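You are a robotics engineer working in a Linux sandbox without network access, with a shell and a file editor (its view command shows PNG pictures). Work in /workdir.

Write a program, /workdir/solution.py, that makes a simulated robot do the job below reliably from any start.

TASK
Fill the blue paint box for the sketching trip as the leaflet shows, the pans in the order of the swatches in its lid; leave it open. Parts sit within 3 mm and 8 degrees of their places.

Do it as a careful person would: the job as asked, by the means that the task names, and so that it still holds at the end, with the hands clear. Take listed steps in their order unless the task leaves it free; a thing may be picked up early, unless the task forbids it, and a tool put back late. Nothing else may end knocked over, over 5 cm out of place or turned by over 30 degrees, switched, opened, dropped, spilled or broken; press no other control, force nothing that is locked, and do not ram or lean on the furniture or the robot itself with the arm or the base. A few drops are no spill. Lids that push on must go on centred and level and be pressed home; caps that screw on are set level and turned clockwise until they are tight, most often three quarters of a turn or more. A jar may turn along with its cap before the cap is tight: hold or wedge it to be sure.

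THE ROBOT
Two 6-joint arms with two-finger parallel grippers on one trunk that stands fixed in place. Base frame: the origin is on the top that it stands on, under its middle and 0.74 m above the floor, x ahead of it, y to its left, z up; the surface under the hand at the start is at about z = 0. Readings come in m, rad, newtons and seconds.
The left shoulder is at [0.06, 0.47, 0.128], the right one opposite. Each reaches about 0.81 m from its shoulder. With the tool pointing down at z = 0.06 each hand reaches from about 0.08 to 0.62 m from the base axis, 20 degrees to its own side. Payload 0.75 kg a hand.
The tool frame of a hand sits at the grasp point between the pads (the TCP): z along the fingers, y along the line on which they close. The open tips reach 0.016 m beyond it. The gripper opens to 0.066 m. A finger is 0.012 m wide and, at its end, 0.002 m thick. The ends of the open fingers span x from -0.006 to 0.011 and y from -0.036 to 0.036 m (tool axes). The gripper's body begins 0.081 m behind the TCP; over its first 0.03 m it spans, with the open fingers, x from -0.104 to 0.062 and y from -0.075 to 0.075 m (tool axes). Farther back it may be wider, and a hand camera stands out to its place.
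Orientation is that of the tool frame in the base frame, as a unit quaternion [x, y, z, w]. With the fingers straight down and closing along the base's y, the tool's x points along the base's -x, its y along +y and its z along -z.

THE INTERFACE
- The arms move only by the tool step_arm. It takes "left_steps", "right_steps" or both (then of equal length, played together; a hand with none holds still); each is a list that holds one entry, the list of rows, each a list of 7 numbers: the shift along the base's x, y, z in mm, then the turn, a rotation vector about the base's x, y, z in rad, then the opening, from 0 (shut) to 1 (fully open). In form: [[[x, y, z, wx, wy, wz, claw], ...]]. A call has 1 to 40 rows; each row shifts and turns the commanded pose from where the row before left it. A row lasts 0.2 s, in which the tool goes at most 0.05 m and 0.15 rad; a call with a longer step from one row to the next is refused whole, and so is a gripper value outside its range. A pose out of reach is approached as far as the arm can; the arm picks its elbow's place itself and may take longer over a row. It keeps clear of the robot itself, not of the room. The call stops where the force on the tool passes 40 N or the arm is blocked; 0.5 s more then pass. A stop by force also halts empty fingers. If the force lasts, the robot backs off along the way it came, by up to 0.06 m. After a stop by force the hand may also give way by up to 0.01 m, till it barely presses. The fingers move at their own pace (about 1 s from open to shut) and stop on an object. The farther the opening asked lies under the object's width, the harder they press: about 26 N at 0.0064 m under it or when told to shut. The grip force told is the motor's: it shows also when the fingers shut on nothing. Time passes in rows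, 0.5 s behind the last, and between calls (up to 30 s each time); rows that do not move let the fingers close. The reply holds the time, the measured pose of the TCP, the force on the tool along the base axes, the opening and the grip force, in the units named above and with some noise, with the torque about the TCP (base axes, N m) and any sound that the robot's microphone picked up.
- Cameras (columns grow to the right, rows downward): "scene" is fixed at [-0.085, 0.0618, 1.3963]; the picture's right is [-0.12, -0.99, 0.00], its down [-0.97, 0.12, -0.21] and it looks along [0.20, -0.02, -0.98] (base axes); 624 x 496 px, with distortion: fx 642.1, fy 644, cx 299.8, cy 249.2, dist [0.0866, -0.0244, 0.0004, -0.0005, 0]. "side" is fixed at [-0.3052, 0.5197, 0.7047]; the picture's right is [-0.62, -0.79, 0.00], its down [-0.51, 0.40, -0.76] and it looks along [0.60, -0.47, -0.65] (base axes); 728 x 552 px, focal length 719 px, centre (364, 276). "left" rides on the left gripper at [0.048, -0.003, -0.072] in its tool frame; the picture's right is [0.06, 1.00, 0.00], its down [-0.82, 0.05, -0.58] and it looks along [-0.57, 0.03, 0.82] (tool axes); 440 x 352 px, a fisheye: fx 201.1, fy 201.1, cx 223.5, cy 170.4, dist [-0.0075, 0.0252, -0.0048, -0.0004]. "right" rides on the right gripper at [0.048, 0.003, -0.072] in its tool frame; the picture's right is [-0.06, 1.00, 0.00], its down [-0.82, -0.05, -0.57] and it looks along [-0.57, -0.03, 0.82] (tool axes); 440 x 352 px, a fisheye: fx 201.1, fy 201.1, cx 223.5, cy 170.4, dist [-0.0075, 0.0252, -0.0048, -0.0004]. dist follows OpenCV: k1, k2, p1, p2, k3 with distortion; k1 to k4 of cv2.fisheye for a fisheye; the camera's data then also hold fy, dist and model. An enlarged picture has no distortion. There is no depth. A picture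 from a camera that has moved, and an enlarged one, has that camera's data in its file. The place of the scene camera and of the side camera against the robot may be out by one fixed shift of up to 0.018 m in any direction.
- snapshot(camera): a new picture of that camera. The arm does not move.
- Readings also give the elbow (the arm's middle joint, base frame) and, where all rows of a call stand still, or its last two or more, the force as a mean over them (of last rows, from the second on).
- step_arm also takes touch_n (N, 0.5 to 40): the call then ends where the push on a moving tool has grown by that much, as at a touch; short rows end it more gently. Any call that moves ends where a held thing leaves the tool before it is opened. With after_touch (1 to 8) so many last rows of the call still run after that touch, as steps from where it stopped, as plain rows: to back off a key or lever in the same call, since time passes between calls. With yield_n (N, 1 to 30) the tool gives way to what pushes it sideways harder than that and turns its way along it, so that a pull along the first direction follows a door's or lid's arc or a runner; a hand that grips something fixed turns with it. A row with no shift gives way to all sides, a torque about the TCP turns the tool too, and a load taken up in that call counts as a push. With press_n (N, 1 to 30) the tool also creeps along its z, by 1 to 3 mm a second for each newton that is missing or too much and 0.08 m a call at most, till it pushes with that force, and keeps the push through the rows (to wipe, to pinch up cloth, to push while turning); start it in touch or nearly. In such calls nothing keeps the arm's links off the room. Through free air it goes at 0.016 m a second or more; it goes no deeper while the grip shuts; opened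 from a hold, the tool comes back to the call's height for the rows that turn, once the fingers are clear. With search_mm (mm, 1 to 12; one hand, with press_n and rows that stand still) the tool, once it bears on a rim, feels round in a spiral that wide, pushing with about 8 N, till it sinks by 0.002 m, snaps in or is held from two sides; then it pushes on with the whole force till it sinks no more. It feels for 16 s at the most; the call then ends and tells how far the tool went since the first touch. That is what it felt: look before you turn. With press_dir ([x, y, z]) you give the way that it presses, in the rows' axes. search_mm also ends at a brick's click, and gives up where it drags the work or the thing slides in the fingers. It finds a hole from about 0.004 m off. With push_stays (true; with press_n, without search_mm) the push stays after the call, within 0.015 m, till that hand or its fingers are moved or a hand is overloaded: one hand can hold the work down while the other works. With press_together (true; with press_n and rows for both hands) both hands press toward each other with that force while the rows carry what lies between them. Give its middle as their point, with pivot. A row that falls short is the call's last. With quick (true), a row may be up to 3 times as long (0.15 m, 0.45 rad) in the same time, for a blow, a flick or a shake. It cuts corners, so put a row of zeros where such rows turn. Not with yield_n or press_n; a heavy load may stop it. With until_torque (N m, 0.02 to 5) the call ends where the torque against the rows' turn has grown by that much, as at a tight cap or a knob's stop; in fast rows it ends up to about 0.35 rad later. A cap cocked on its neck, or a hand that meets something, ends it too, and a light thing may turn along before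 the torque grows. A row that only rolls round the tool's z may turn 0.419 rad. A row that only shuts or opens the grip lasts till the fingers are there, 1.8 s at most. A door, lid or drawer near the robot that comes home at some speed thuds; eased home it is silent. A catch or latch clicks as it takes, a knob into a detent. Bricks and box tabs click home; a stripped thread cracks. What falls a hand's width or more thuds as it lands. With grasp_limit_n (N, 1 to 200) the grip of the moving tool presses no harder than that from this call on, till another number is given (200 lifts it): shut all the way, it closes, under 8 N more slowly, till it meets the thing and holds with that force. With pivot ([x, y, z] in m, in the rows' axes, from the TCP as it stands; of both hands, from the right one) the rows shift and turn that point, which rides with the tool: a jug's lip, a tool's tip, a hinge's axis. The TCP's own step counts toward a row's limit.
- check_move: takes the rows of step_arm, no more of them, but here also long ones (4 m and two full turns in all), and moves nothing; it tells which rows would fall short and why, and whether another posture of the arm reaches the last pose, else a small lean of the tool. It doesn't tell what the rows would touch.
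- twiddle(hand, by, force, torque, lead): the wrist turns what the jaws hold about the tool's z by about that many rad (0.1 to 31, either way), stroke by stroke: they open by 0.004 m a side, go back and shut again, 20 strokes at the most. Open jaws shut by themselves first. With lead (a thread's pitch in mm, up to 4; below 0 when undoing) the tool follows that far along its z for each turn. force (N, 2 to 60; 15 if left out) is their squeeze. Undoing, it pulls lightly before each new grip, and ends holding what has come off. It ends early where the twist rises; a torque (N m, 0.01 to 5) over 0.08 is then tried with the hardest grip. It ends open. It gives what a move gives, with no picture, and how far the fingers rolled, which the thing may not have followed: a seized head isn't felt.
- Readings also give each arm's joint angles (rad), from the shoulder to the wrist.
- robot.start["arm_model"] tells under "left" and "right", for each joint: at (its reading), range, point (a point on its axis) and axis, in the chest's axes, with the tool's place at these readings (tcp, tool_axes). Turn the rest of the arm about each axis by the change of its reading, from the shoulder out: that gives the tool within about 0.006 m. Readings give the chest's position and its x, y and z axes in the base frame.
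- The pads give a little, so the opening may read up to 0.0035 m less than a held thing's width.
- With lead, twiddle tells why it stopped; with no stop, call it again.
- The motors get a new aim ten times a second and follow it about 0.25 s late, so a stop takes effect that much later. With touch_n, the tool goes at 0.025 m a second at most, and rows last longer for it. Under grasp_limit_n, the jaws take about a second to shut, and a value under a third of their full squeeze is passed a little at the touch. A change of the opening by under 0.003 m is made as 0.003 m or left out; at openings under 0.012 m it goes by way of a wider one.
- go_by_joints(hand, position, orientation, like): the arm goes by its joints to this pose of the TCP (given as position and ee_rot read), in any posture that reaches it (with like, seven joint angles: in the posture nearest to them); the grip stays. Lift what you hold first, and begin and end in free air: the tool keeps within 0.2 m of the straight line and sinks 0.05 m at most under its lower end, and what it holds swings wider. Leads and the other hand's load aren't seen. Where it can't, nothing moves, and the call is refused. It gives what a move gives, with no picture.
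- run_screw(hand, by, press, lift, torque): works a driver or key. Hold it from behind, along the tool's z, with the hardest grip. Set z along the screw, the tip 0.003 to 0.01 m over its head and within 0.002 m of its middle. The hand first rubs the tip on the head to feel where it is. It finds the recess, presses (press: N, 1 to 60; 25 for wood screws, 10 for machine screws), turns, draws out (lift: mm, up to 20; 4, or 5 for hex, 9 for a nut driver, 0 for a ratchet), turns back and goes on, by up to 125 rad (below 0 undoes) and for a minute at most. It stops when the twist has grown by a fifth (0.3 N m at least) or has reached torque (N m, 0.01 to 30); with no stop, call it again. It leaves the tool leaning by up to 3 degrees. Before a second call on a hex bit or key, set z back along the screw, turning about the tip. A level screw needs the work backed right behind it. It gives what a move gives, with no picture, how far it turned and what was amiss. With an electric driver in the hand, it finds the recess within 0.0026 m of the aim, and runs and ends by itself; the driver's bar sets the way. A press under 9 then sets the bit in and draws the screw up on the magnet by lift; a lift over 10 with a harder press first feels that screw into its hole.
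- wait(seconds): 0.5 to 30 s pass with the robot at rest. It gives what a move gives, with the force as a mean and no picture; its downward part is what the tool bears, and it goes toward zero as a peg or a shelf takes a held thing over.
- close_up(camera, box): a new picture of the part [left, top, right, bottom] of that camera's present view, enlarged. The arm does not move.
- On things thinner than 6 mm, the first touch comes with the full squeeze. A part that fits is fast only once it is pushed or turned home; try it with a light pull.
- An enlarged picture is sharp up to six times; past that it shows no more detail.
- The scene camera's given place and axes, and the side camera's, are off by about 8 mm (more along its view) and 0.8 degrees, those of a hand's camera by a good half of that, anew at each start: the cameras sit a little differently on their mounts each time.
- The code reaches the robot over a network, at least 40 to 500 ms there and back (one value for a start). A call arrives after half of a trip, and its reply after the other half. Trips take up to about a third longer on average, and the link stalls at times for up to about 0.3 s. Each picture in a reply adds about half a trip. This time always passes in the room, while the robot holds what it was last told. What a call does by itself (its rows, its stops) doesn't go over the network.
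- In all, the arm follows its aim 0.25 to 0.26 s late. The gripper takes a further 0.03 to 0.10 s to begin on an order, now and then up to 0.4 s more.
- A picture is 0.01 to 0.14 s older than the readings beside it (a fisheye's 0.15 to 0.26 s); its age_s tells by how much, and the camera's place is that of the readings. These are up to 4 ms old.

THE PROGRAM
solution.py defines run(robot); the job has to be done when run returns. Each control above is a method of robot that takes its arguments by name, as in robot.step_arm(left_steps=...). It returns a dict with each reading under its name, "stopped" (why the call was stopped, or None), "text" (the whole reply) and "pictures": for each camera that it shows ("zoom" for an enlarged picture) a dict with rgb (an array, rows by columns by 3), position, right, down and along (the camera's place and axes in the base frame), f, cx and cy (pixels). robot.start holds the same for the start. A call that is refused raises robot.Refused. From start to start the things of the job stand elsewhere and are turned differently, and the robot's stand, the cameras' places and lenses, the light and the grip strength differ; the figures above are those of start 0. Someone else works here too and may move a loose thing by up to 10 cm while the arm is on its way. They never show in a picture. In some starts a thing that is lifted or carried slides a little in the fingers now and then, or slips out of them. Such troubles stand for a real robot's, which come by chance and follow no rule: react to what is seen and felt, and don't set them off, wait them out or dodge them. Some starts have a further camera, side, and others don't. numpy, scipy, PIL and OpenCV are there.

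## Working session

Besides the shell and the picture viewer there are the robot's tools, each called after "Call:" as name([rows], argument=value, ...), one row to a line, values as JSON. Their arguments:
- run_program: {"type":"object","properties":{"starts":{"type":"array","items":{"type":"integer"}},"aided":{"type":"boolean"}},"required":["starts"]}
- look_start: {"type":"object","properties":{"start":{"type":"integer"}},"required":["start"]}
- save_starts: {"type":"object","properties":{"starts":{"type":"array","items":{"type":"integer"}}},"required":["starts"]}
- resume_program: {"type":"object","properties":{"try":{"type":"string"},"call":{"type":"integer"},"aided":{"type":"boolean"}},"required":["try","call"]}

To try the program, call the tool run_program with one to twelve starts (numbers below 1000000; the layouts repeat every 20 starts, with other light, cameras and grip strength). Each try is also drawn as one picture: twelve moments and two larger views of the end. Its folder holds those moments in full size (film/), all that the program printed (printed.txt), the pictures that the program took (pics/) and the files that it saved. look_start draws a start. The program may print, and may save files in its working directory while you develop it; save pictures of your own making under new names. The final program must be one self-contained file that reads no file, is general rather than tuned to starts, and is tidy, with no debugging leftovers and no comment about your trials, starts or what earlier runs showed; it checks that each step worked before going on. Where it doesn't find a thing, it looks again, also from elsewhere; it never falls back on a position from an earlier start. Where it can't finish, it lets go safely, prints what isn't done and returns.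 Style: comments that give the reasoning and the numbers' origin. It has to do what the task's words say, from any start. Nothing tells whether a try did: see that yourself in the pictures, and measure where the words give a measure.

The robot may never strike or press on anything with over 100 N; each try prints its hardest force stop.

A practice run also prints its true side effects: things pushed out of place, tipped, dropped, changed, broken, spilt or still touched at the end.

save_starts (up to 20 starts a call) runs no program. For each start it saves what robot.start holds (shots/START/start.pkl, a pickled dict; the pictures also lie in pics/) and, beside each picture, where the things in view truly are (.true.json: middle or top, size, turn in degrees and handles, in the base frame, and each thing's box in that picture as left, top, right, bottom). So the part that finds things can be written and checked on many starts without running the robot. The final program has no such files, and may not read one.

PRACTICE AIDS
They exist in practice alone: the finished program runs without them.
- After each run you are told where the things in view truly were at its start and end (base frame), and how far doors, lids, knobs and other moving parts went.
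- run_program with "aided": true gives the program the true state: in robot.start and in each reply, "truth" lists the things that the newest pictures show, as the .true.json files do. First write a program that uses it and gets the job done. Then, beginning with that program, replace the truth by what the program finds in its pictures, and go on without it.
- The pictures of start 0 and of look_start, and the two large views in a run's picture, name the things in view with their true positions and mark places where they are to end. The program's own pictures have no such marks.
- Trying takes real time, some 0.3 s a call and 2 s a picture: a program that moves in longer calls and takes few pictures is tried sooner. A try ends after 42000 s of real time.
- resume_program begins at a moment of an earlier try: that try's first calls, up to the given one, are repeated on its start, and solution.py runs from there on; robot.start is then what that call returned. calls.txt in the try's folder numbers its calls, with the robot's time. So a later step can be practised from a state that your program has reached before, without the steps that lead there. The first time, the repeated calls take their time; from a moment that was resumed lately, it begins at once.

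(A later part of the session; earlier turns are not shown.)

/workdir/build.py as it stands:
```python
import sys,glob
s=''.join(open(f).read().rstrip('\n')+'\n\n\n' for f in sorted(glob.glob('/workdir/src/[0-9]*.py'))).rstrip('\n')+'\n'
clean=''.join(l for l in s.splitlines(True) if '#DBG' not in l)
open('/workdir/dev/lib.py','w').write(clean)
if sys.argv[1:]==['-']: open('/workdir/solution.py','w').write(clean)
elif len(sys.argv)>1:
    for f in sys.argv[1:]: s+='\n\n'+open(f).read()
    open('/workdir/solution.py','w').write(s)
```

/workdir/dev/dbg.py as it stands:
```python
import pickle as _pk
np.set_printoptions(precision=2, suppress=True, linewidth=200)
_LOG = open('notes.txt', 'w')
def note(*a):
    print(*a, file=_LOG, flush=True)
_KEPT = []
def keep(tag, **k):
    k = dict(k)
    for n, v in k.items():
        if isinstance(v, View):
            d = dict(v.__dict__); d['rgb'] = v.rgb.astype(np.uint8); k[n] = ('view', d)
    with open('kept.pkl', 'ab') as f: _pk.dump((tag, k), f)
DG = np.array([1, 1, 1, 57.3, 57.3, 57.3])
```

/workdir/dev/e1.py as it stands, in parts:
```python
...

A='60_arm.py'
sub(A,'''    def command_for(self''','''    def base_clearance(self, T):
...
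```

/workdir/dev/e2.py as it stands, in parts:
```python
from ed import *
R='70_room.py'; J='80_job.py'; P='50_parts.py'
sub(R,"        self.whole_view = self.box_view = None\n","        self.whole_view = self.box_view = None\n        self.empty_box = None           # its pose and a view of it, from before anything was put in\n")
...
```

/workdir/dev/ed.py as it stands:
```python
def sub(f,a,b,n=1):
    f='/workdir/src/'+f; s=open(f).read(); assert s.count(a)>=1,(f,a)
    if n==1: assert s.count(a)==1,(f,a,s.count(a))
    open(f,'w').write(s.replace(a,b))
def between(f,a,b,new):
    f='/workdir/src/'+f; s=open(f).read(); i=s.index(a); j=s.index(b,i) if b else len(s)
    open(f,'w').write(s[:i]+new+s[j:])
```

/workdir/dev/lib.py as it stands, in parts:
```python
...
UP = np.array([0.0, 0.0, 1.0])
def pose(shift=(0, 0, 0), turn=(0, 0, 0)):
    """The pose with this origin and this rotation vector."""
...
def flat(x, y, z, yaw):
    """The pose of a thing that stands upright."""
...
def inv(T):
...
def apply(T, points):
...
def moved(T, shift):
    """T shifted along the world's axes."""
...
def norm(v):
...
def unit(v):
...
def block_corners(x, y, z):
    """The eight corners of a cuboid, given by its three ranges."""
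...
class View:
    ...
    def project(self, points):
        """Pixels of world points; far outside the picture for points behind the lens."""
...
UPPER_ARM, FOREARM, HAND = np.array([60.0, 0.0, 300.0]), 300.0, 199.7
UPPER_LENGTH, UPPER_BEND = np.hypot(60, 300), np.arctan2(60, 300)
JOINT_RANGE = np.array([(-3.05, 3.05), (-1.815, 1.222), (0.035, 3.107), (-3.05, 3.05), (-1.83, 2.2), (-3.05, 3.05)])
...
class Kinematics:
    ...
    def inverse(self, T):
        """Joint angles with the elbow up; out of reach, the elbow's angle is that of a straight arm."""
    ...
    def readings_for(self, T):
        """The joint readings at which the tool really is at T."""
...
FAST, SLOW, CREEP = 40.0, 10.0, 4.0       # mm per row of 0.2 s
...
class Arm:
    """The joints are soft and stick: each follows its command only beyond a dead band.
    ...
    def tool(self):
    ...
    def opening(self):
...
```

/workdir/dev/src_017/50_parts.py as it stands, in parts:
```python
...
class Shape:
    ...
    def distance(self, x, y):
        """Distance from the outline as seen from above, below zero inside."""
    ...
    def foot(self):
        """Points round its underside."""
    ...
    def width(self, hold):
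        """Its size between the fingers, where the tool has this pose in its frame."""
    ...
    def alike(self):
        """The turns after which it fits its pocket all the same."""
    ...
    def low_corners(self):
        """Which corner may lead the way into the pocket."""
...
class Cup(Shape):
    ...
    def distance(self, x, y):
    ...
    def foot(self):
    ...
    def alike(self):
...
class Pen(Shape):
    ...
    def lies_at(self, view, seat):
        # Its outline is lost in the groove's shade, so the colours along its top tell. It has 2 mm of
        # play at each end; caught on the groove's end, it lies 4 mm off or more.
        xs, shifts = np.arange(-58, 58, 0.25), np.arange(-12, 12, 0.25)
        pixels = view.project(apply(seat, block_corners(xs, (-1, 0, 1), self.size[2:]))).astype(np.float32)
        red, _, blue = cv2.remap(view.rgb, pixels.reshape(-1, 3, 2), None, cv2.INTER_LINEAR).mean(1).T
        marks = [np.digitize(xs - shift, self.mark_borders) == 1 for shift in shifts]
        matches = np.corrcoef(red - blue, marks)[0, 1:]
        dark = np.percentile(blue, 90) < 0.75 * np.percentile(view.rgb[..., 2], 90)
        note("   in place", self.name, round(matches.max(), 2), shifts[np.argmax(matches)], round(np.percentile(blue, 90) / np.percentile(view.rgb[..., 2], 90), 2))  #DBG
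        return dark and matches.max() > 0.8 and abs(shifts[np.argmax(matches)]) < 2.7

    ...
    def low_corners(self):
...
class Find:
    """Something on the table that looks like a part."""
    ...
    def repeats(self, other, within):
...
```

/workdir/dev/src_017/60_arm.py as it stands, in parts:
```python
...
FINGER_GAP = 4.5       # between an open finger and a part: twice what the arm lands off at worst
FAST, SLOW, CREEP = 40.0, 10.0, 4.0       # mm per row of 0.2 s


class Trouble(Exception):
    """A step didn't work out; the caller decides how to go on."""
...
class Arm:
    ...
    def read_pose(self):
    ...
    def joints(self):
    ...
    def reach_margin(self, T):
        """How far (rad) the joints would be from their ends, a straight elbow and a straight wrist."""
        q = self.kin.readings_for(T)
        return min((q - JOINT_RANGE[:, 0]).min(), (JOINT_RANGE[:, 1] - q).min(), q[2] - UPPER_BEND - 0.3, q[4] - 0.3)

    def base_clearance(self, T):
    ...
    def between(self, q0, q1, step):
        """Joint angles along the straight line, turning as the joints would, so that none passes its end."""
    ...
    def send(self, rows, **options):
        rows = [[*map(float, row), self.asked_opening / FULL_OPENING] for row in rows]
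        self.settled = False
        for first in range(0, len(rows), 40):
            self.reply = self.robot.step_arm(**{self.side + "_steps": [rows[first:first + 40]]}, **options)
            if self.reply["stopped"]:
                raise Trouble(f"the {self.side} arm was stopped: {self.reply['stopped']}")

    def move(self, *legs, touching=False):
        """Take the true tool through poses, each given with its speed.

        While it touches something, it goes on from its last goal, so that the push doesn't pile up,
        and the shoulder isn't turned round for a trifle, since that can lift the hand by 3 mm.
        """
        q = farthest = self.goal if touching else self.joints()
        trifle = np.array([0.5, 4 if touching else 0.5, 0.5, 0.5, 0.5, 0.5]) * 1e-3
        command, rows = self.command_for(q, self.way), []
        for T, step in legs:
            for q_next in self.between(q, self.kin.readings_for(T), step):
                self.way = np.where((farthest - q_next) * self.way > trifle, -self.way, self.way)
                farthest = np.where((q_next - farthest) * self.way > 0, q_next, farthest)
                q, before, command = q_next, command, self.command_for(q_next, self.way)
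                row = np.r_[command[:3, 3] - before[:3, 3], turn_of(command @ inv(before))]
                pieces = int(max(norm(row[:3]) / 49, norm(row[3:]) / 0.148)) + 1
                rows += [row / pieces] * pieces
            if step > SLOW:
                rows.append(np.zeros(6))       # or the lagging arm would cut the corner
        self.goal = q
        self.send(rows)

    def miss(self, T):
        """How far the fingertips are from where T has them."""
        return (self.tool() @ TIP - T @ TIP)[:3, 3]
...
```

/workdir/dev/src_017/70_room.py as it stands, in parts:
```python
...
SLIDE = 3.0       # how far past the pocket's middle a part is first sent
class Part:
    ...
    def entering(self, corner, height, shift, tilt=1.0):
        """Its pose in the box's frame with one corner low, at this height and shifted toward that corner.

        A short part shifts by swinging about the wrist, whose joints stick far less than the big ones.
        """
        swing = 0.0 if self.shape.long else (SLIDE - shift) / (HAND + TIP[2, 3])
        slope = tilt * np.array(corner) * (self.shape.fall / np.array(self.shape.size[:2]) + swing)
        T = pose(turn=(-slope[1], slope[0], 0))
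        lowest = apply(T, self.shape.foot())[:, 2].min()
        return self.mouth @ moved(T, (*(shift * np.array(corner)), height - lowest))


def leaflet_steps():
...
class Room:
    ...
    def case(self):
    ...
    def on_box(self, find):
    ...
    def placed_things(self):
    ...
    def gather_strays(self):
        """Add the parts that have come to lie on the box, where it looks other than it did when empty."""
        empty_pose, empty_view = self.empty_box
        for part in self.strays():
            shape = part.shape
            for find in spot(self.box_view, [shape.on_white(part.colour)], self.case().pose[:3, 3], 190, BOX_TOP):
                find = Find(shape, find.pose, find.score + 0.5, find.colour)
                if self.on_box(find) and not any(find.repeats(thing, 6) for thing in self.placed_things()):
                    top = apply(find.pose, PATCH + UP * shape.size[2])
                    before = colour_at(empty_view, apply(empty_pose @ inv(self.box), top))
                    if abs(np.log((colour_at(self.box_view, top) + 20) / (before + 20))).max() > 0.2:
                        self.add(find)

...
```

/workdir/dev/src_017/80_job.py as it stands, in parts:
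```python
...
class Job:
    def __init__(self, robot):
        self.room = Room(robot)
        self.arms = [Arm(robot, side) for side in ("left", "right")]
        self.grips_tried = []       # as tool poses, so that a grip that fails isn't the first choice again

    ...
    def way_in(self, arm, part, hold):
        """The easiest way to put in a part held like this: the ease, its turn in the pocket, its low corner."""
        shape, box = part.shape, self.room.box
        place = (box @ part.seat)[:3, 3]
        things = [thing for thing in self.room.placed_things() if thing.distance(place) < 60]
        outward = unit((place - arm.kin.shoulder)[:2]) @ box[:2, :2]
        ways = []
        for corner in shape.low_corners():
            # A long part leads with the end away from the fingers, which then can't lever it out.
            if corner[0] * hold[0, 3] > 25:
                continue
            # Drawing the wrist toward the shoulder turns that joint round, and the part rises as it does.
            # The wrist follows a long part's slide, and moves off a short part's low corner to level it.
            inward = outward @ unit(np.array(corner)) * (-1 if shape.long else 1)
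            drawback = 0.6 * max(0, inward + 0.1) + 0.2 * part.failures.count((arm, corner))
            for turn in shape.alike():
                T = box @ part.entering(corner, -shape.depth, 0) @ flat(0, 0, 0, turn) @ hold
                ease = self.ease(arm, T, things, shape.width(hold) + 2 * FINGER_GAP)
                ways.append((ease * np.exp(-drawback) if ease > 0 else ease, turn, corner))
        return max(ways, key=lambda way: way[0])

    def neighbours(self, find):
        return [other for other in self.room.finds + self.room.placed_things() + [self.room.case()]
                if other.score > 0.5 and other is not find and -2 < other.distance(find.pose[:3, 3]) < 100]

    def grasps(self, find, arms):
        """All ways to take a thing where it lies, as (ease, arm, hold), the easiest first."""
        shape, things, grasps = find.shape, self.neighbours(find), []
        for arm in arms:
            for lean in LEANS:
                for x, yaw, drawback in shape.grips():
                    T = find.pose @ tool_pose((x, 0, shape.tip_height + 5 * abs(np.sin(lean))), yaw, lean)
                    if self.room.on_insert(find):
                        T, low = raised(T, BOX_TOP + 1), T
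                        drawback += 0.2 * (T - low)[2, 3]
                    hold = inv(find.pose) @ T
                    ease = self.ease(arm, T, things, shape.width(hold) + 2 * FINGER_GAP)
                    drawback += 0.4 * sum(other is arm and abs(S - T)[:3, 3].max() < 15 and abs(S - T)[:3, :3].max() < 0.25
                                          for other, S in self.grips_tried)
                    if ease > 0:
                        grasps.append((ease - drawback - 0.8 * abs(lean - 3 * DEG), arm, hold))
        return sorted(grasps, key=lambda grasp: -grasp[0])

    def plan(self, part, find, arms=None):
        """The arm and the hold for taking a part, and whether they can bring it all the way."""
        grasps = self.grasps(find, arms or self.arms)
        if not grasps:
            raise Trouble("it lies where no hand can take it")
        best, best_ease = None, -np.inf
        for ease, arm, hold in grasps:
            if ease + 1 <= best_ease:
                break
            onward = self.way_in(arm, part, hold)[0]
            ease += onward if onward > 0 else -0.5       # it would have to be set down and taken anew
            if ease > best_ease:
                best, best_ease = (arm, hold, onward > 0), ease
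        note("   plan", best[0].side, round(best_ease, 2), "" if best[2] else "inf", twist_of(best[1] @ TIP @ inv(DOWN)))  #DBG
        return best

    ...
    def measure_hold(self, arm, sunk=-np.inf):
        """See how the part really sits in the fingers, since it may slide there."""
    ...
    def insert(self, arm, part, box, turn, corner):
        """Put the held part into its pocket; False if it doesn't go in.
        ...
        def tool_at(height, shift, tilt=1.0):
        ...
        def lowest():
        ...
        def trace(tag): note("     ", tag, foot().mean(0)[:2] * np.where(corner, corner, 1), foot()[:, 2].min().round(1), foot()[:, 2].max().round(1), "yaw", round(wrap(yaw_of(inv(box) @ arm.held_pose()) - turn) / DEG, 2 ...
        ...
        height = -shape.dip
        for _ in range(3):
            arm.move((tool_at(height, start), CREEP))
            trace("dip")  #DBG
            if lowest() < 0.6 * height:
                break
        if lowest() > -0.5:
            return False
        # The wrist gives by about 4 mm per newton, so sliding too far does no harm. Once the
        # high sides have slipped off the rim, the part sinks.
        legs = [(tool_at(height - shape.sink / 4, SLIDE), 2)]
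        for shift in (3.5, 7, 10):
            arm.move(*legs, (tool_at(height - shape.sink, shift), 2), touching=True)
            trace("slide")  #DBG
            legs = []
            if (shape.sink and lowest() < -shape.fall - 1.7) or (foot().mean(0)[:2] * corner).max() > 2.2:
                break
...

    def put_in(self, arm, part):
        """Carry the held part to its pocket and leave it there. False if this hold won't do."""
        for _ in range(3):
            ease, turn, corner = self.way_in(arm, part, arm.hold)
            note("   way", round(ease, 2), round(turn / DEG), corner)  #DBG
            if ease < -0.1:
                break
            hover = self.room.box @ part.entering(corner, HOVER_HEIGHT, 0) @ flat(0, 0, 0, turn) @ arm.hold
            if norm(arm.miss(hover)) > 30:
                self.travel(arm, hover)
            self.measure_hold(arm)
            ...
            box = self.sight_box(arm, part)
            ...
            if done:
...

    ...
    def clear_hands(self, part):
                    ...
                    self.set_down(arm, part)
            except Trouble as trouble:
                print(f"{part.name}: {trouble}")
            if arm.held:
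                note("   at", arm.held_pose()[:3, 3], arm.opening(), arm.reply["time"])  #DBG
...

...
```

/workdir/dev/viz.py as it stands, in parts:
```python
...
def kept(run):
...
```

```bash
cd /workdir/dev; python3 - <<'EOF'
from ed import *
f='60_arm.py'
sub(f,'''        """How far (rad) the joints would be from their ends, a straight elbow and a straight wrist."""
        q = self.kin.readings_for(T)
        return min((q - JOINT_RANGE[:, 0]).min(), (JOINT_RANGE[:, 1] - q).min(), q[2] - UPPER_BEND - 0.3, q[4] - 0.3)
''','''        """How far (rad) the joints would be from their ends, a nearly straight elbow and a nearly straight wrist."""
        q = self.kin.readings_for(T)
        return min((q - JOINT_RANGE[:, 0]).min(), (JOINT_RANGE[:, 1] - q).min(), q[2] - LEAST_ELBOW, q[4] - 0.3)
''')
sub(f,'''FAST, SLOW, CREEP = 40.0, 10.0, 4.0       # mm per row of 0.2 s
''','''FAST, SLOW, CREEP = 40.0, 10.0, 4.0       # mm per row of 0.2 s
LEAST_ELBOW = UPPER_BEND + 0.4            # 12 mm short of full stretch, where friction reads as a great force
''')
sub(f,'''            if self.reply["stopped"]:
                raise Trouble(f"the {self.side} arm was stopped: {self.reply['stopped']}")
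''','''            if self.reply["stopped"]:
                self.fail(f"was stopped: {self.reply['stopped']}")

    def fail(self, how):
        """End a move that went wrong. An elbow can lock over-stretched, and only a move by the joints frees it."""
        if self.reply[self.side + "_joint angles"][3] < LEAST_ELBOW - 0.1:
            T = self.read_pose()
            T = moved(T, 90 * UP + 60 * unit((self.kin.shoulder - T[:3, 3]) * (1, 1, 0)))
            self.reply = self.robot.go_by_joints(hand=self.side, position=(T[:3, 3] / 1000).tolist(),
                                                 orientation=Rotation.from_matrix(T[:3, :3]).as_quat().tolist(),
                                                 like=np.insert(self.kin.inverse(T), 2, 0.0).tolist())
        self.way, self.goal = np.ones(6), self.joints()       # a stop sets the command to the readings
        raise Trouble(f"the {self.side} arm {how}")
''')
sub(f,'''        self.goal = q
        self.send(rows)
''','''        self.goal = q
        self.send(rows)
        if norm(self.miss(legs[-1][0])) > 25:
            self.fail("didn't get where it was sent")
''')
f='50_parts.py'
sub(f,'''block_corners(xs, (-1, 0, 1), self.size[2:]))).astype(np.float32)
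        red, _, blue = cv2.remap(view.rgb, pixels.reshape(-1, 3, 2), None, cv2.INTER_LINEAR).mean(1).T
''','''block_corners(xs, (-2, 0, 2), self.size[2:]))).astype(np.float32)
        lines = cv2.remap(view.rgb, pixels.reshape(-1, 3, 2), None, cv2.INTER_LINEAR)
        red, _, blue = lines[:, np.argmin(lines.mean((0, 2)))].T       # the line with the least gloss
''')
f='70_room.py'
sub(f,'''                find = Find(shape, find.pose, find.score + 0.5, find.colour)
                if self.on_box(find) and not any(find.repeats(thing, 6) for thing in self.placed_things()):
''','''                # What shows where a part was put is most likely that part.
                near = any(thing.shape.distance(*apply(inv(thing.pose), find.pose[:3, 3])[:2]) < 4
                           for thing in self.placed_things())
                find = Find(shape, find.pose, find.score + (0.2 if near else 0.5), find.colour)
                if self.on_box(find) and not any(find.repeats(thing, 12) for thing in self.placed_things()):
''')
sub(f,'''(*(shift * np.array(corner)), height - lowest)''','''(*(np.array(corner) * shift), height - lowest)''')
f='80_job.py'
between(f,'''        ways = []
        for corner in shape.low_corners():''','''    def neighbours''','''        opening, ways = shape.width(hold) + 2 * FINGER_GAP, []
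        for turn in shape.alike():
            grip = flat(0, 0, 0, turn) @ hold
            level = self.ease(arm, box @ part.seat @ grip, things, opening)
            for corner in shape.low_corners():
                # A long part leads with the end away from the fingers, which then can't lever it out.
                if corner[0] * hold[0, 3] > 25:
                    continue
                # Drawing the wrist toward the shoulder turns that joint round, and the part rises as it does.
                # The wrist follows a long part's slide, and moves off a short part's low corner to level it.
                along = outward @ unit(np.array(corner)) * (-1 if shape.long else 1)
                drawback = 0.6 * max(0, along + 0.1) + 0.2 * part.failures.count((arm, corner))
                tilted = box @ part.entering(corner, -shape.depth, 0) @ grip
                ease = min(level, self.ease(arm, tilted, things, opening)) if level > -0.2 else level
                ways.append((ease * np.exp(-drawback) if ease > 0 else ease, turn, corner))
        return max(ways, key=lambda way: way[0])

''')
between(f,'''    def neighbours''','''        for arm in arms:''','''    def grasps(self, find, arms, least_score):
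        """All ways to take a thing from among the finds of this score, as (ease, arm, hold), the easiest first."""
        shape, grasps = find.shape, []
        things = [other for other in self.room.finds + self.room.placed_things() + [self.room.case()]
                  if other.score > least_score and other is not find and -2 < other.distance(find.pose[:3, 3]) < 100]
''')
sub(f,'''        grasps = self.grasps(find, arms or self.arms)
''','''        arms = arms or self.arms
        grasps = self.grasps(find, arms, 0.5) or self.grasps(find, arms, 0.8)
''')
between(f,'''        # The wrist gives by about 4 mm per newton''','''    def put_in''','''        # Sliding on past the wall would push the box and lift the part, so only an axis that lags goes farther.
        shift, height = np.full(2, SLIDE + 0.5), height - shape.sink
        arm.move((tool_at(height + 0.75 * shape.sink, SLIDE), 2), (tool_at(height, shift), 2), touching=True)
        trace("slide")  #DBG
        for _ in range(3):
            lagging = foot().mean(0)[:2] * corner < -0.2
            if not lagging.any() or (shape.sink and lowest() < -shape.fall - 1.7):
                break
            shift += 2.5 * lagging
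            height -= max(0, lowest() + shape.dip)
            arm.move((tool_at(height, shift), 2), touching=True)
            trace("slide")  #DBG
        height, shift = min(height, max(lowest() - 2.5, -shape.depth - 1)) if shape.sink else height, shift - 2
        arm.move((tool_at(height, shift, shape.last_tilt), 2), touching=True)
        trace("level")  #DBG
        if shape.long:
            return lowest() < -2
        if 1.5 - shape.depth < lowest() < -0.3:
            arm.move((tool_at(height - shape.depth - lowest(), shift - 1, 0), 2), touching=True)
            trace("home")  #DBG
        # Had it stayed on the rim, it would have been pushed up in the fingers, which the readings don't show.
        self.measure_hold(arm, sunk=shape.depth)
        trace("check")  #DBG
        return foot()[:, 2].mean() < -2 and foot()[:, 2].max() < -0.8

''')
sub(f,'''        self.grips_tried = []       # as tool''','''        self.troubles = Trouble, robot.Refused
        self.grips_tried = []       # as tool''')
sub(f,'''            except Trouble as trouble:
                print(f"{part.name}: {trouble}")
            if arm.held:''','''            except self.troubles as trouble:
                print(f"{part.name}: {trouble}")
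            if arm.held:''')
sub(f,'''            except Trouble as trouble:
                print(f"{part.name}: {trouble}")
                note''','''            except self.troubles as trouble:
                print(f"{part.name}: {trouble}")
                note''')
sub(f,'''    except Trouble as trouble:
        print(f"Stopping''','''    except job.troubles as trouble:
        print(f"Stopping''')
EOF
cd ..; python3 build.py dev/dbg.py; cd dev; cat t26.py; cat > t58.py <<'EOF'
from viz import *
import sys,glob
P=leaflet_steps()
for f in sorted(glob.glob(f'../runs/01[67]_start*')):
    run=f.split('/')[-1]; K=[k for k in kept(run) if k['tag']=='end' and 'B' in k]; s=run[2:]
    if run=='017_start18': continue
    for k in (K[0],K[-1]):
      for p in P[-2:]:
        sh=p.shape; view=k['view']; seat=k['B']@p.seat
        xs, shifts = np.arange(-58, 58, 0.25), np.arange(-12, 12, 0.25)
        pixels = view.project(apply(seat, block_corners(xs, (-2, 0, 2), sh.size[2:]))).astype(np.float32)
        lines = cv2.remap(view.rgb, pixels.reshape(-1, 3, 2), None, cv2.INTER_LINEAR)
        red, _, blue = lines[:, np.argmin(lines.mean((0, 2)))].T
        m=np.corrcoef(red - blue, [np.digitize(xs - shift, sh.mark_borders) == 1 for shift in shifts])[0, 1:]
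        s+=f' {p.name[0]}({m.max():.2f},{shifts[m.argmax()]:.1f},{np.percentile(blue, 90)/np.percentile(view.rgb[..., 2], 90):.2f})'
    print(s)
EOF
python3 t58.py
```

```text
from viz import *
import lib,json,glob,time
np.set_printoptions(precision=2,suppress=True,linewidth=220)
class R: pass
for s in range(20):
    r=R(); r.start=pickle.load(open(f'../shots/{s}/start.pkl','rb')); th={}
    for f in glob.glob(f'../shots/{s}/pics/*.true.json'):
        for t in json.load(open(f))['things']: th[t['name'],tuple(t['centre'])]=t
    j=Job(r); b=[t for t in th.values() if 'box' in t['name']][0]
    j.room.box=flat(b['centre'][0]*1e3,b['centre'][1]*1e3,17,b['yaw']*DEG); j.room.leaflet=j.room.box@pose((0,250,-17))
    j.parts=j.room.parts; names='yellow orange red pink purple blue teal green beige brown grey black'.split()+['cup','cup','blotting']
    F={}; left=[t for t in th.values()]
    for n,p in zip(names,j.parts):
        c=[t for t in left if n in t['name'] and 'box' not in t['name']]
        if c: left.remove(c[0]); F[p]=Find(p.shape,flat(c[0]['centre'][0]*1e3,c[0]['centre'][1]*1e3,0,c[0]['yaw']*DEG))
    j.room.finds=list(F.values()); out=[]; t0=time.time()
    for p in j.parts:
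        if p in F:
            try:
                arm,hold,ok=j.plan(p,F[p]); lean=turn_of(inv(DOWN)@inv(flat(0,0,0,yaw_of(hold@inv(DOWN))))@hold)[1]/DEG
                e=j.ease(arm,F[p].pose@hold,[f for f in j.room.finds if f is not F[p]],p.shape.width(hold)+9)
                out.append(f"{'X' if p.shape.period and abs(hold[0,1])>.5 else ''}{arm.side[0]}{lean:+.0f}:{e*9.9:.0f}/{j.way_in(arm,p,hold)[0]*9.9:.0f}"+('' if ok else '!RELAY'))
            except Trouble: out.append('NONE')
            j.room.finds.remove(F[p])
        else: out.append('-')
        p.placed=True
    print(s,' '.join(out[:15]),round(time.time()-t0,1))
6_start0 p(0.95,-1.2,0.26) b(0.59,8.2,0.91) p(0.96,-1.0,0.25) b(1.00,0.0,0.35)
6_start1 p(0.97,-1.5,0.22) b(-0.10,-9.5,0.86) p(0.96,-1.5,0.23) b(1.00,0.0,0.33)
6_start12 p(0.95,1.0,0.24) b(0.59,-8.0,0.92) p(0.95,0.5,0.24) b(1.00,-2.0,0.34)
6_start5 p(0.95,0.2,0.26) b(0.86,-10.2,0.98) p(0.95,-0.2,0.22) b(1.00,0.0,0.31)
6_start6 p(0.95,0.0,0.22) b(0.84,1.0,0.97) p(0.95,0.2,0.22) b(1.00,-1.0,0.35)
6_start7 p(0.95,-1.5,0.24) b(0.58,-5.2,0.92) p(0.95,-1.5,0.24) b(1.00,-0.8,0.32)
6_start8 p(0.95,-2.0,0.24) b(0.88,-2.8,1.02) p(0.95,-2.0,0.25) b(1.00,-0.8,0.30)
6_start9 p(0.96,-1.2,0.23) b(0.57,-1.5,0.89) p(0.96,-1.2,0.24) b(1.00,0.0,0.35)
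7_start10 p(0.95,0.0,0.25) b(-0.07,-10.0,0.86) p(0.96,0.2,0.26) b(1.00,-1.2,0.33)
7_start11 p(0.96,-0.8,0.22) b(0.01,11.8,0.88) p(0.96,-0.5,0.22) b(1.00,-1.2,0.34)
7_start13 p(0.95,-1.8,0.25) b(0.70,11.5,0.93) p(0.95,-1.8,0.25) b(1.00,0.0,0.37)
7_start14 p(0.96,-1.8,0.24) b(0.25,-0.5,0.91) p(0.96,-1.8,0.24) b(1.00,-0.5,0.34)
7_start15 p(0.95,-1.8,0.23) b(0.81,-4.0,0.93) p(0.95,-1.5,0.24) b(1.00,-0.2,0.36)
7_start16 p(0.96,0.0,0.24) b(0.51,-12.0,0.91) p(0.96,0.0,0.24) b(1.00,-1.8,0.34)
7_start17 p(0.95,0.2,0.23) b(0.83,1.2,0.99) p(0.95,0.2,0.24) b(1.00,-0.5,0.34)
7_start19 p(0.95,-1.8,0.23) b(0.59,-8.0,0.94) p(0.95,-1.8,0.22) b(1.00,-1.8,0.30)
7_start2 p(0.96,-1.8,0.22) b(0.31,0.2,0.89) p(0.96,-1.8,0.22) b(1.00,-0.5,0.31)
7_start3 p(0.95,0.2,0.22) b(0.72,1.0,0.94) p(0.95,0.2,0.23) b(1.00,-2.0,0.34)
7_start4 p(0.94,-2.0,0.25) b(0.80,-7.0,0.99) p(0.94,-1.8,0.24) b(1.00,-0.5,0.34)
```

```bash
cd /workdir/dev; python3 - <<'EOF'
from ed import *
sub('50_parts.py','< 0.75 * np.percentile','< 0.6 * np.percentile')
EOF
cd ..; python3 build.py dev/dbg.py; cd dev; sed -i 's/^class R: pass/class R: Refused=KeyError/' t26.py; python3 t26.py | awk '{s=$1; for(i=2;i<NF;i++){ if ($i !~ /:[89]\/[89]$/) s=s" "(i-1)"="$i}; print s, $NF}'
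```

```text
0 1=l+0:10/10 2=l+28:1/10 3=l+0:10/10 4=l+10:10/10 5=l+20:10/10 6=l+20:10/10 7=l+0:10/10 8=l+0:10/10 9=l+0:10/10 10=l+0:10/10 11=l+10:10/10 12=l+10:10/9 13=r+0:10/10 14=r+0:10/10 15=r+0:10/10 0.5
1 1=l+0:10/10 2=l+0:10/10 3=l+10:10/10 4=l-0:10/10 5=l+0:10/10 6=l+28:3/10 7=l+0:10/10 8=l+10:9/10 9=l+0:10/10 10=l+0:10/10 11=l+0:10/10 12=l+0:10/10 13=r+0:10/10 14=r+0:10/10 15=r-0:10/10 0.5
2 1=l+0:10/10 2=l-0:10/10 3=l-0:10/10 4=l+10:10/10 5=l+10:10/10 6=l+20:10/10 7=l-0:10/10 8=l+0:10/10 9=l+0:10/10 10=l+0:10/10 11=l+10:10/10 12=l+10:10/10 13=r-0:10/10 14=r+0:10/10 15=r+10:9/10 0.5
3 1=Xl-20:10/10 2=l+0:10/10 3=l+0:10/10 4=l+0:10/10 5=l+0:10/10 6=l-0:10/10 7=l-0:10/10 8=l+0:10/10 9=l+0:10/10 10=l+0:10/10 11=l+0:10/10 12=l+0:10/10 13=r+0:10/10 14=l+20:9/10 15=r+0:10/10 0.5
4 1=l+0:10/10 2=l+0:10/10 3=l+10:10/10 4=l-20:9/10 5=l+20:10/10 6=l+20:10/10 8=l+0:10/10 9=l+0:10/10 10=l+0:10/10 11=r+0:10/10 12=l+20:10/10 13=r-0:10/10 14=r+20:10/10 15=r+0:10/10 0.5
5 1=l+0:10/10 2=l-0:10/10 3=l+0:10/10 4=l+0:10/10 5=l+0:10/10 6=l+28:4/10 7=l-0:10/10 8=l-0:10/10 9=l+20:10/10 10=l+0:10/10 11=l+0:10/10 12=l+20:6/10 13=r+0:10/10 14=r-0:10/10 15=r-0:10/10 0.5
6 1=l+0:10/10 2=l+0:10/10 3=l+0:10/10 4=l+10:10/10 5=l+10:10/10 6=l+20:10/10 7=l-0:10/10 8=l-0:10/10 9=l+20:5/10 10=l-0:10/10 11=l+10:10/9 12=l+10:10/9 13=r+0:10/10 14=r+28:10/10 15=r-0:10/10 0.5
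7 1=l+0:10/10 2=l+0:10/10 3=l+20:10/10 4=l+10:10/10 5=l-20:10/10 6=l+20:9/10 7=l+0:10/10 8=l+0:10/10 9=l+10:10/10 10=l+0:10/10 11=l+10:10/10 12=l+20:10/10 13=r+0:10/10 14=r-0:10/10 15=r+0:10/10 0.5
8 1=l+0:10/10 2=l-0:10/10 3=l+0:10/10 4=l-0:10/10 5=l+10:10/10 6=l+20:8/10 7=l-0:10/10 8=l+0:10/10 9=l+20:1/10 10=l+0:10/10 11=l+10:10/10 12=l-10:10/10 13=r+20:10/10 14=r+0:10/10 15=r+0:10/10 0.5
9 1=l+0:10/10 2=l+0:10/10 3=l+10:10/10 4=l+10:10/10 5=l+20:10/10 6=l+20:10/10 7=l-10:8/10 8=l-0:10/10 9=l-0:10/10 10=l+0:10/10 11=l+10:10/10 12=l+20:10/10 13=r+0:10/10 14=r+0:10/10 15=r+0:10/10 0.5
10 1=l+0:10/10 2=Xl+10:10/-2!RELAY 3=l+10:10/10 4=r-0:10/10 5=r+0:10/10 6=l+28:9/10 7=l+0:10/10 8=l+0:10/10 9=l+0:10/10 10=l+10:10/10 11=l+10:10/10 12=l+20:10/10 13=r+0:10/10 14=r-0:10/10 15=r+0:10/10 0.5
11 1=l+0:10/10 2=l+0:10/10 3=l-0:10/10 4=l-0:10/10 5=l+0:10/10 6=l+0:10/10 7=l+0:10/10 8=l+0:10/10 9=l+0:10/10 10=Xl+0:10/-2!RELAY 11=l+0:10/10 12=l+0:10/10 13=r-0:10/10 14=r-0:10/10 15=r+0:10/10 0.5
12 1=l+0:10/10 2=l-0:10/10 3=l+0:10/10 4=l-0:10/10 5=l-0:10/10 6=l+0:10/10 7=l+20:10/10 8=l-0:10/10 9=l-0:10/10 10=Xl+28:10/-2!RELAY 11=l+0:10/10 12=l+0:10/10 13=r+0:10/10 14=r+0:10/10 15=r+0:10/10 0.5
13 1=l+0:10/10 2=l+0:10/10 3=l+0:10/10 4=l+0:10/10 5=l-0:10/10 6=l+28:8/10 7=l+0:10/10 8=l+0:10/10 9=l+0:10/10 10=l+0:10/10 11=l+0:10/10 12=l+0:10/10 13=r+0:10/10 14=r+0:10/10 15=Xr+0:10/10 0.6
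14 1=Xl+20:10/10 2=l+28:3/10 3=l+0:10/10 4=l+0:10/10 5=l+0:10/10 6=l+0:10/10 7=l+20:8/10 8=l-0:10/10 9=l+0:10/10 10=l+0:10/10 11=l-0:10/10 12=l+0:10/10 13=r+0:10/10 14=r+0:10/10 15=r+28:10/10 0.5
15 1=l+0:10/10 2=l+0:10/10 3=l+0:10/10 4=l-0:10/10 5=l-0:10/10 6=l-10:10/10 7=l+0:10/10 8=l+28:6/10 9=Xl-28:10/-3!RELAY 10=l+10:10/10 11=l+0:10/10 12=l+0:10/10 13=r+0:10/10 14=r+10:10/10 15=r+0:10/10 0.5
16 1=l+0:10/10 2=l-0:10/10 3=l+0:10/10 4=l+10:10/10 5=l+10:10/9 6=l+20:10/10 7=l-0:10/10 8=l+0:10/10 9=l+0:10/10 10=l+20:10/10 11=l+10:10/10 12=l+10:10/10 13=r+0:10/10 14=r+0:10/10 15=r+0:10/10 0.5
17 1=l+0:10/10 2=l+0:10/10 3=l+0:10/10 4=l+0:10/10 5=l+10:10/10 6=l+10:10/10 7=l+0:10/10 8=l+0:10/10 9=l-0:10/10 10=l+10:10/9 11=l+0:10/10 12=l-10:10/10 13=r+0:10/10 14=r+0:10/10 15=r+28:10/10 0.5
18 1=l-0:10/10 2=l+10:10/10 3=l+10:10/10 4=l+10:10/9 5=r+0:10/10 6=l-28:9/10 7=l+0:10/10 8=l-0:10/10 9=l+0:10/10 10=l+10:10/10 11=l+10:10/10 12=l+20:10/10 13=r+0:10/10 14=r+0:10/10 15=r+0:10/10 0.5
19 1=l-0:10/10 2=l-0:10/10 3=l+0:10/10 4=l+0:10/10 5=l+0:10/10 6=l+0:10/10 7=l+0:10/10 8=l-0:10/10 9=l+0:10/10 10=l+0:10/10 11=l+0:10/10 12=l+0:10/10 13=r+0:10/10 14=r+0:10/10 15=r+0:10/10 0.5
```

```bash
cd /workdir; cat > dev/exp_elbow.py <<'EOF'
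def run(robot):
    r = robot.wait(seconds=0.5)
    print('joints', r['left_joint angles'], r['left_position'], r['left_wrist_force'])
    robot.start = {**robot.start, 'pictures': robot.snapshot(camera='left')['pictures']}
    arm = Arm(robot, 'left'); arm.asked_opening = 0.0
    for k in range(3):
        try:
            arm.move((moved(arm.tool(), (0, 120, 40)), FAST))
            print('moved')
        except (Trouble, robot.Refused) as t:
            print(t)
        print('joints', arm.reply['left_joint angles'], arm.reply['left_position'], arm.reply['left_wrist_force'], arm.opening())
EOF
python3 build.py dev/dbg.py dev/exp_elbow.py
```

```text
(no output)
```

Call:
resume_program(try="017_start18", call=476, aided=true)

```text
start 18: the program ran to its end; ended at 866 s after 8 calls; force stops 1, the hardest at 40 N; side effects: fb black is still touched; picture: runs/018_start18/film.png
truly, at the start (base frame, m): blue paint box middle [0.309, -0.054, 0.008], turned -93.0 degrees; large yellow paint pan middle [0.27, 0.194, 0.006], turned 116.0 degrees; large orange paint pan middle [0.466, 0.079, 0.006], turned -93.0 degrees; large red paint pan middle [0.324, 0.173, 0.006], turned -73.0 degrees; large pink paint pan middle [0.412, 0.216, 0.006], turned 152.0 degrees; large purple paint pan middle [0.174, -0.033, 0.006], turned 94.0 degrees; large blue paint pan middle [0.484, 0.12, 0.006], turned -117.0 degrees; large teal paint pan middle [0.39, 0.284, 0.006], turned -63.0 degrees; large green paint pan middle [0.289, 0.347, 0.006], turned 163.0 degrees; large beige paint pan middle [0.474, 0.214, 0.006], turned -56.0 degrees; large brown paint pan middle [0.196, 0.125, 0.006], turned 41.0 degrees; large grey paint pan middle [0.128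, 0.238, 0.006], turned 19.0 degrees; large black paint pan middle [0.53, 0.253, 0.006], turned -80.0 degrees; little water cup middle [0.516, -0.4, 0.011], turned 63.0 degrees; little water cup middle [0.441, -0.281, 0.011], turned -161.0 degrees; blotting block middle [0.264, -0.403, 0.01], turned -126.0 degrees
truly, at the end (base frame, m): blue paint box middle [0.3, -0.044, 0.008], turned -95.0 degrees; large yellow paint pan middle [0.358, 0.041, 0.018], turned -95.0 degrees; large orange paint pan middle [0.356, 0.017, 0.018], turned 85.0 degrees; large red paint pan middle [0.354, -0.007, 0.018], turned 85.0 degrees; large pink paint pan middle [0.352, -0.031, 0.018], turned -95.0 degrees; large purple paint pan middle [0.35, -0.055, 0.018], turned -95.0 degrees; large blue paint pan middle [0.348, -0.079, 0.018], turned 85.0 degrees; large teal paint pan middle [0.31, 0.045, 0.018], turned 85.0 degrees; large green paint pan middle [0.308, 0.021, 0.018], turned -95.0 degrees; large beige paint pan middle [0.306, -0.003, 0.018], turned 85.0 degrees; large brown paint pan middle [0.304, -0.027, 0.018], turned -95.0 degrees; large grey paint pan middle [0.302, -0.051, 0.018], turned -94.0 degrees; large black paint pan middle [0.259, 0.05, 0.282], turned -96.0 degrees; little water cup middle [0.516, -0.4, 0.011], turned 63.0 degrees; little water cup middle [0.441, -0.281, 0.011], turned -161.0 degrees; blotting block middle [0.264, -0.403, 0.01], turned -126.0 degrees
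joints [1.173, 1.196, 0.0, 0.068, -0.052, 1.833, 2.656] [0.3001, -0.0753, 0.0736] [3.3, -8.4, 2.7]
the left arm didn't get where it was sent
joints [1.173, 1.112, 0.0, 0.052, -0.054, 2.063, 2.651] [0.2834, -0.0366, 0.1272] [7.7, -18.1, -0.4] 29.2
the left arm was stopped: stopped in row 9 (left hand): the arm was blocked; the commanded pose is now the measured one
joints [1.171, 1.03, 0.0, 0.049, -0.056, 2.21, 2.646] [0.2714, -0.0082, 0.1757] [6.9, -16.9, 0.3] 29.2
the left arm was stopped: stopped in row 8 (left hand): the arm was blocked; the commanded pose is now the measured one
joints [1.147, 0.618, 0.0, 0.41, -0.068, 2.201, 2.611] [0.26, 0.054, 0.2941] [8.2, -18.4, 9.9] 29.2
```

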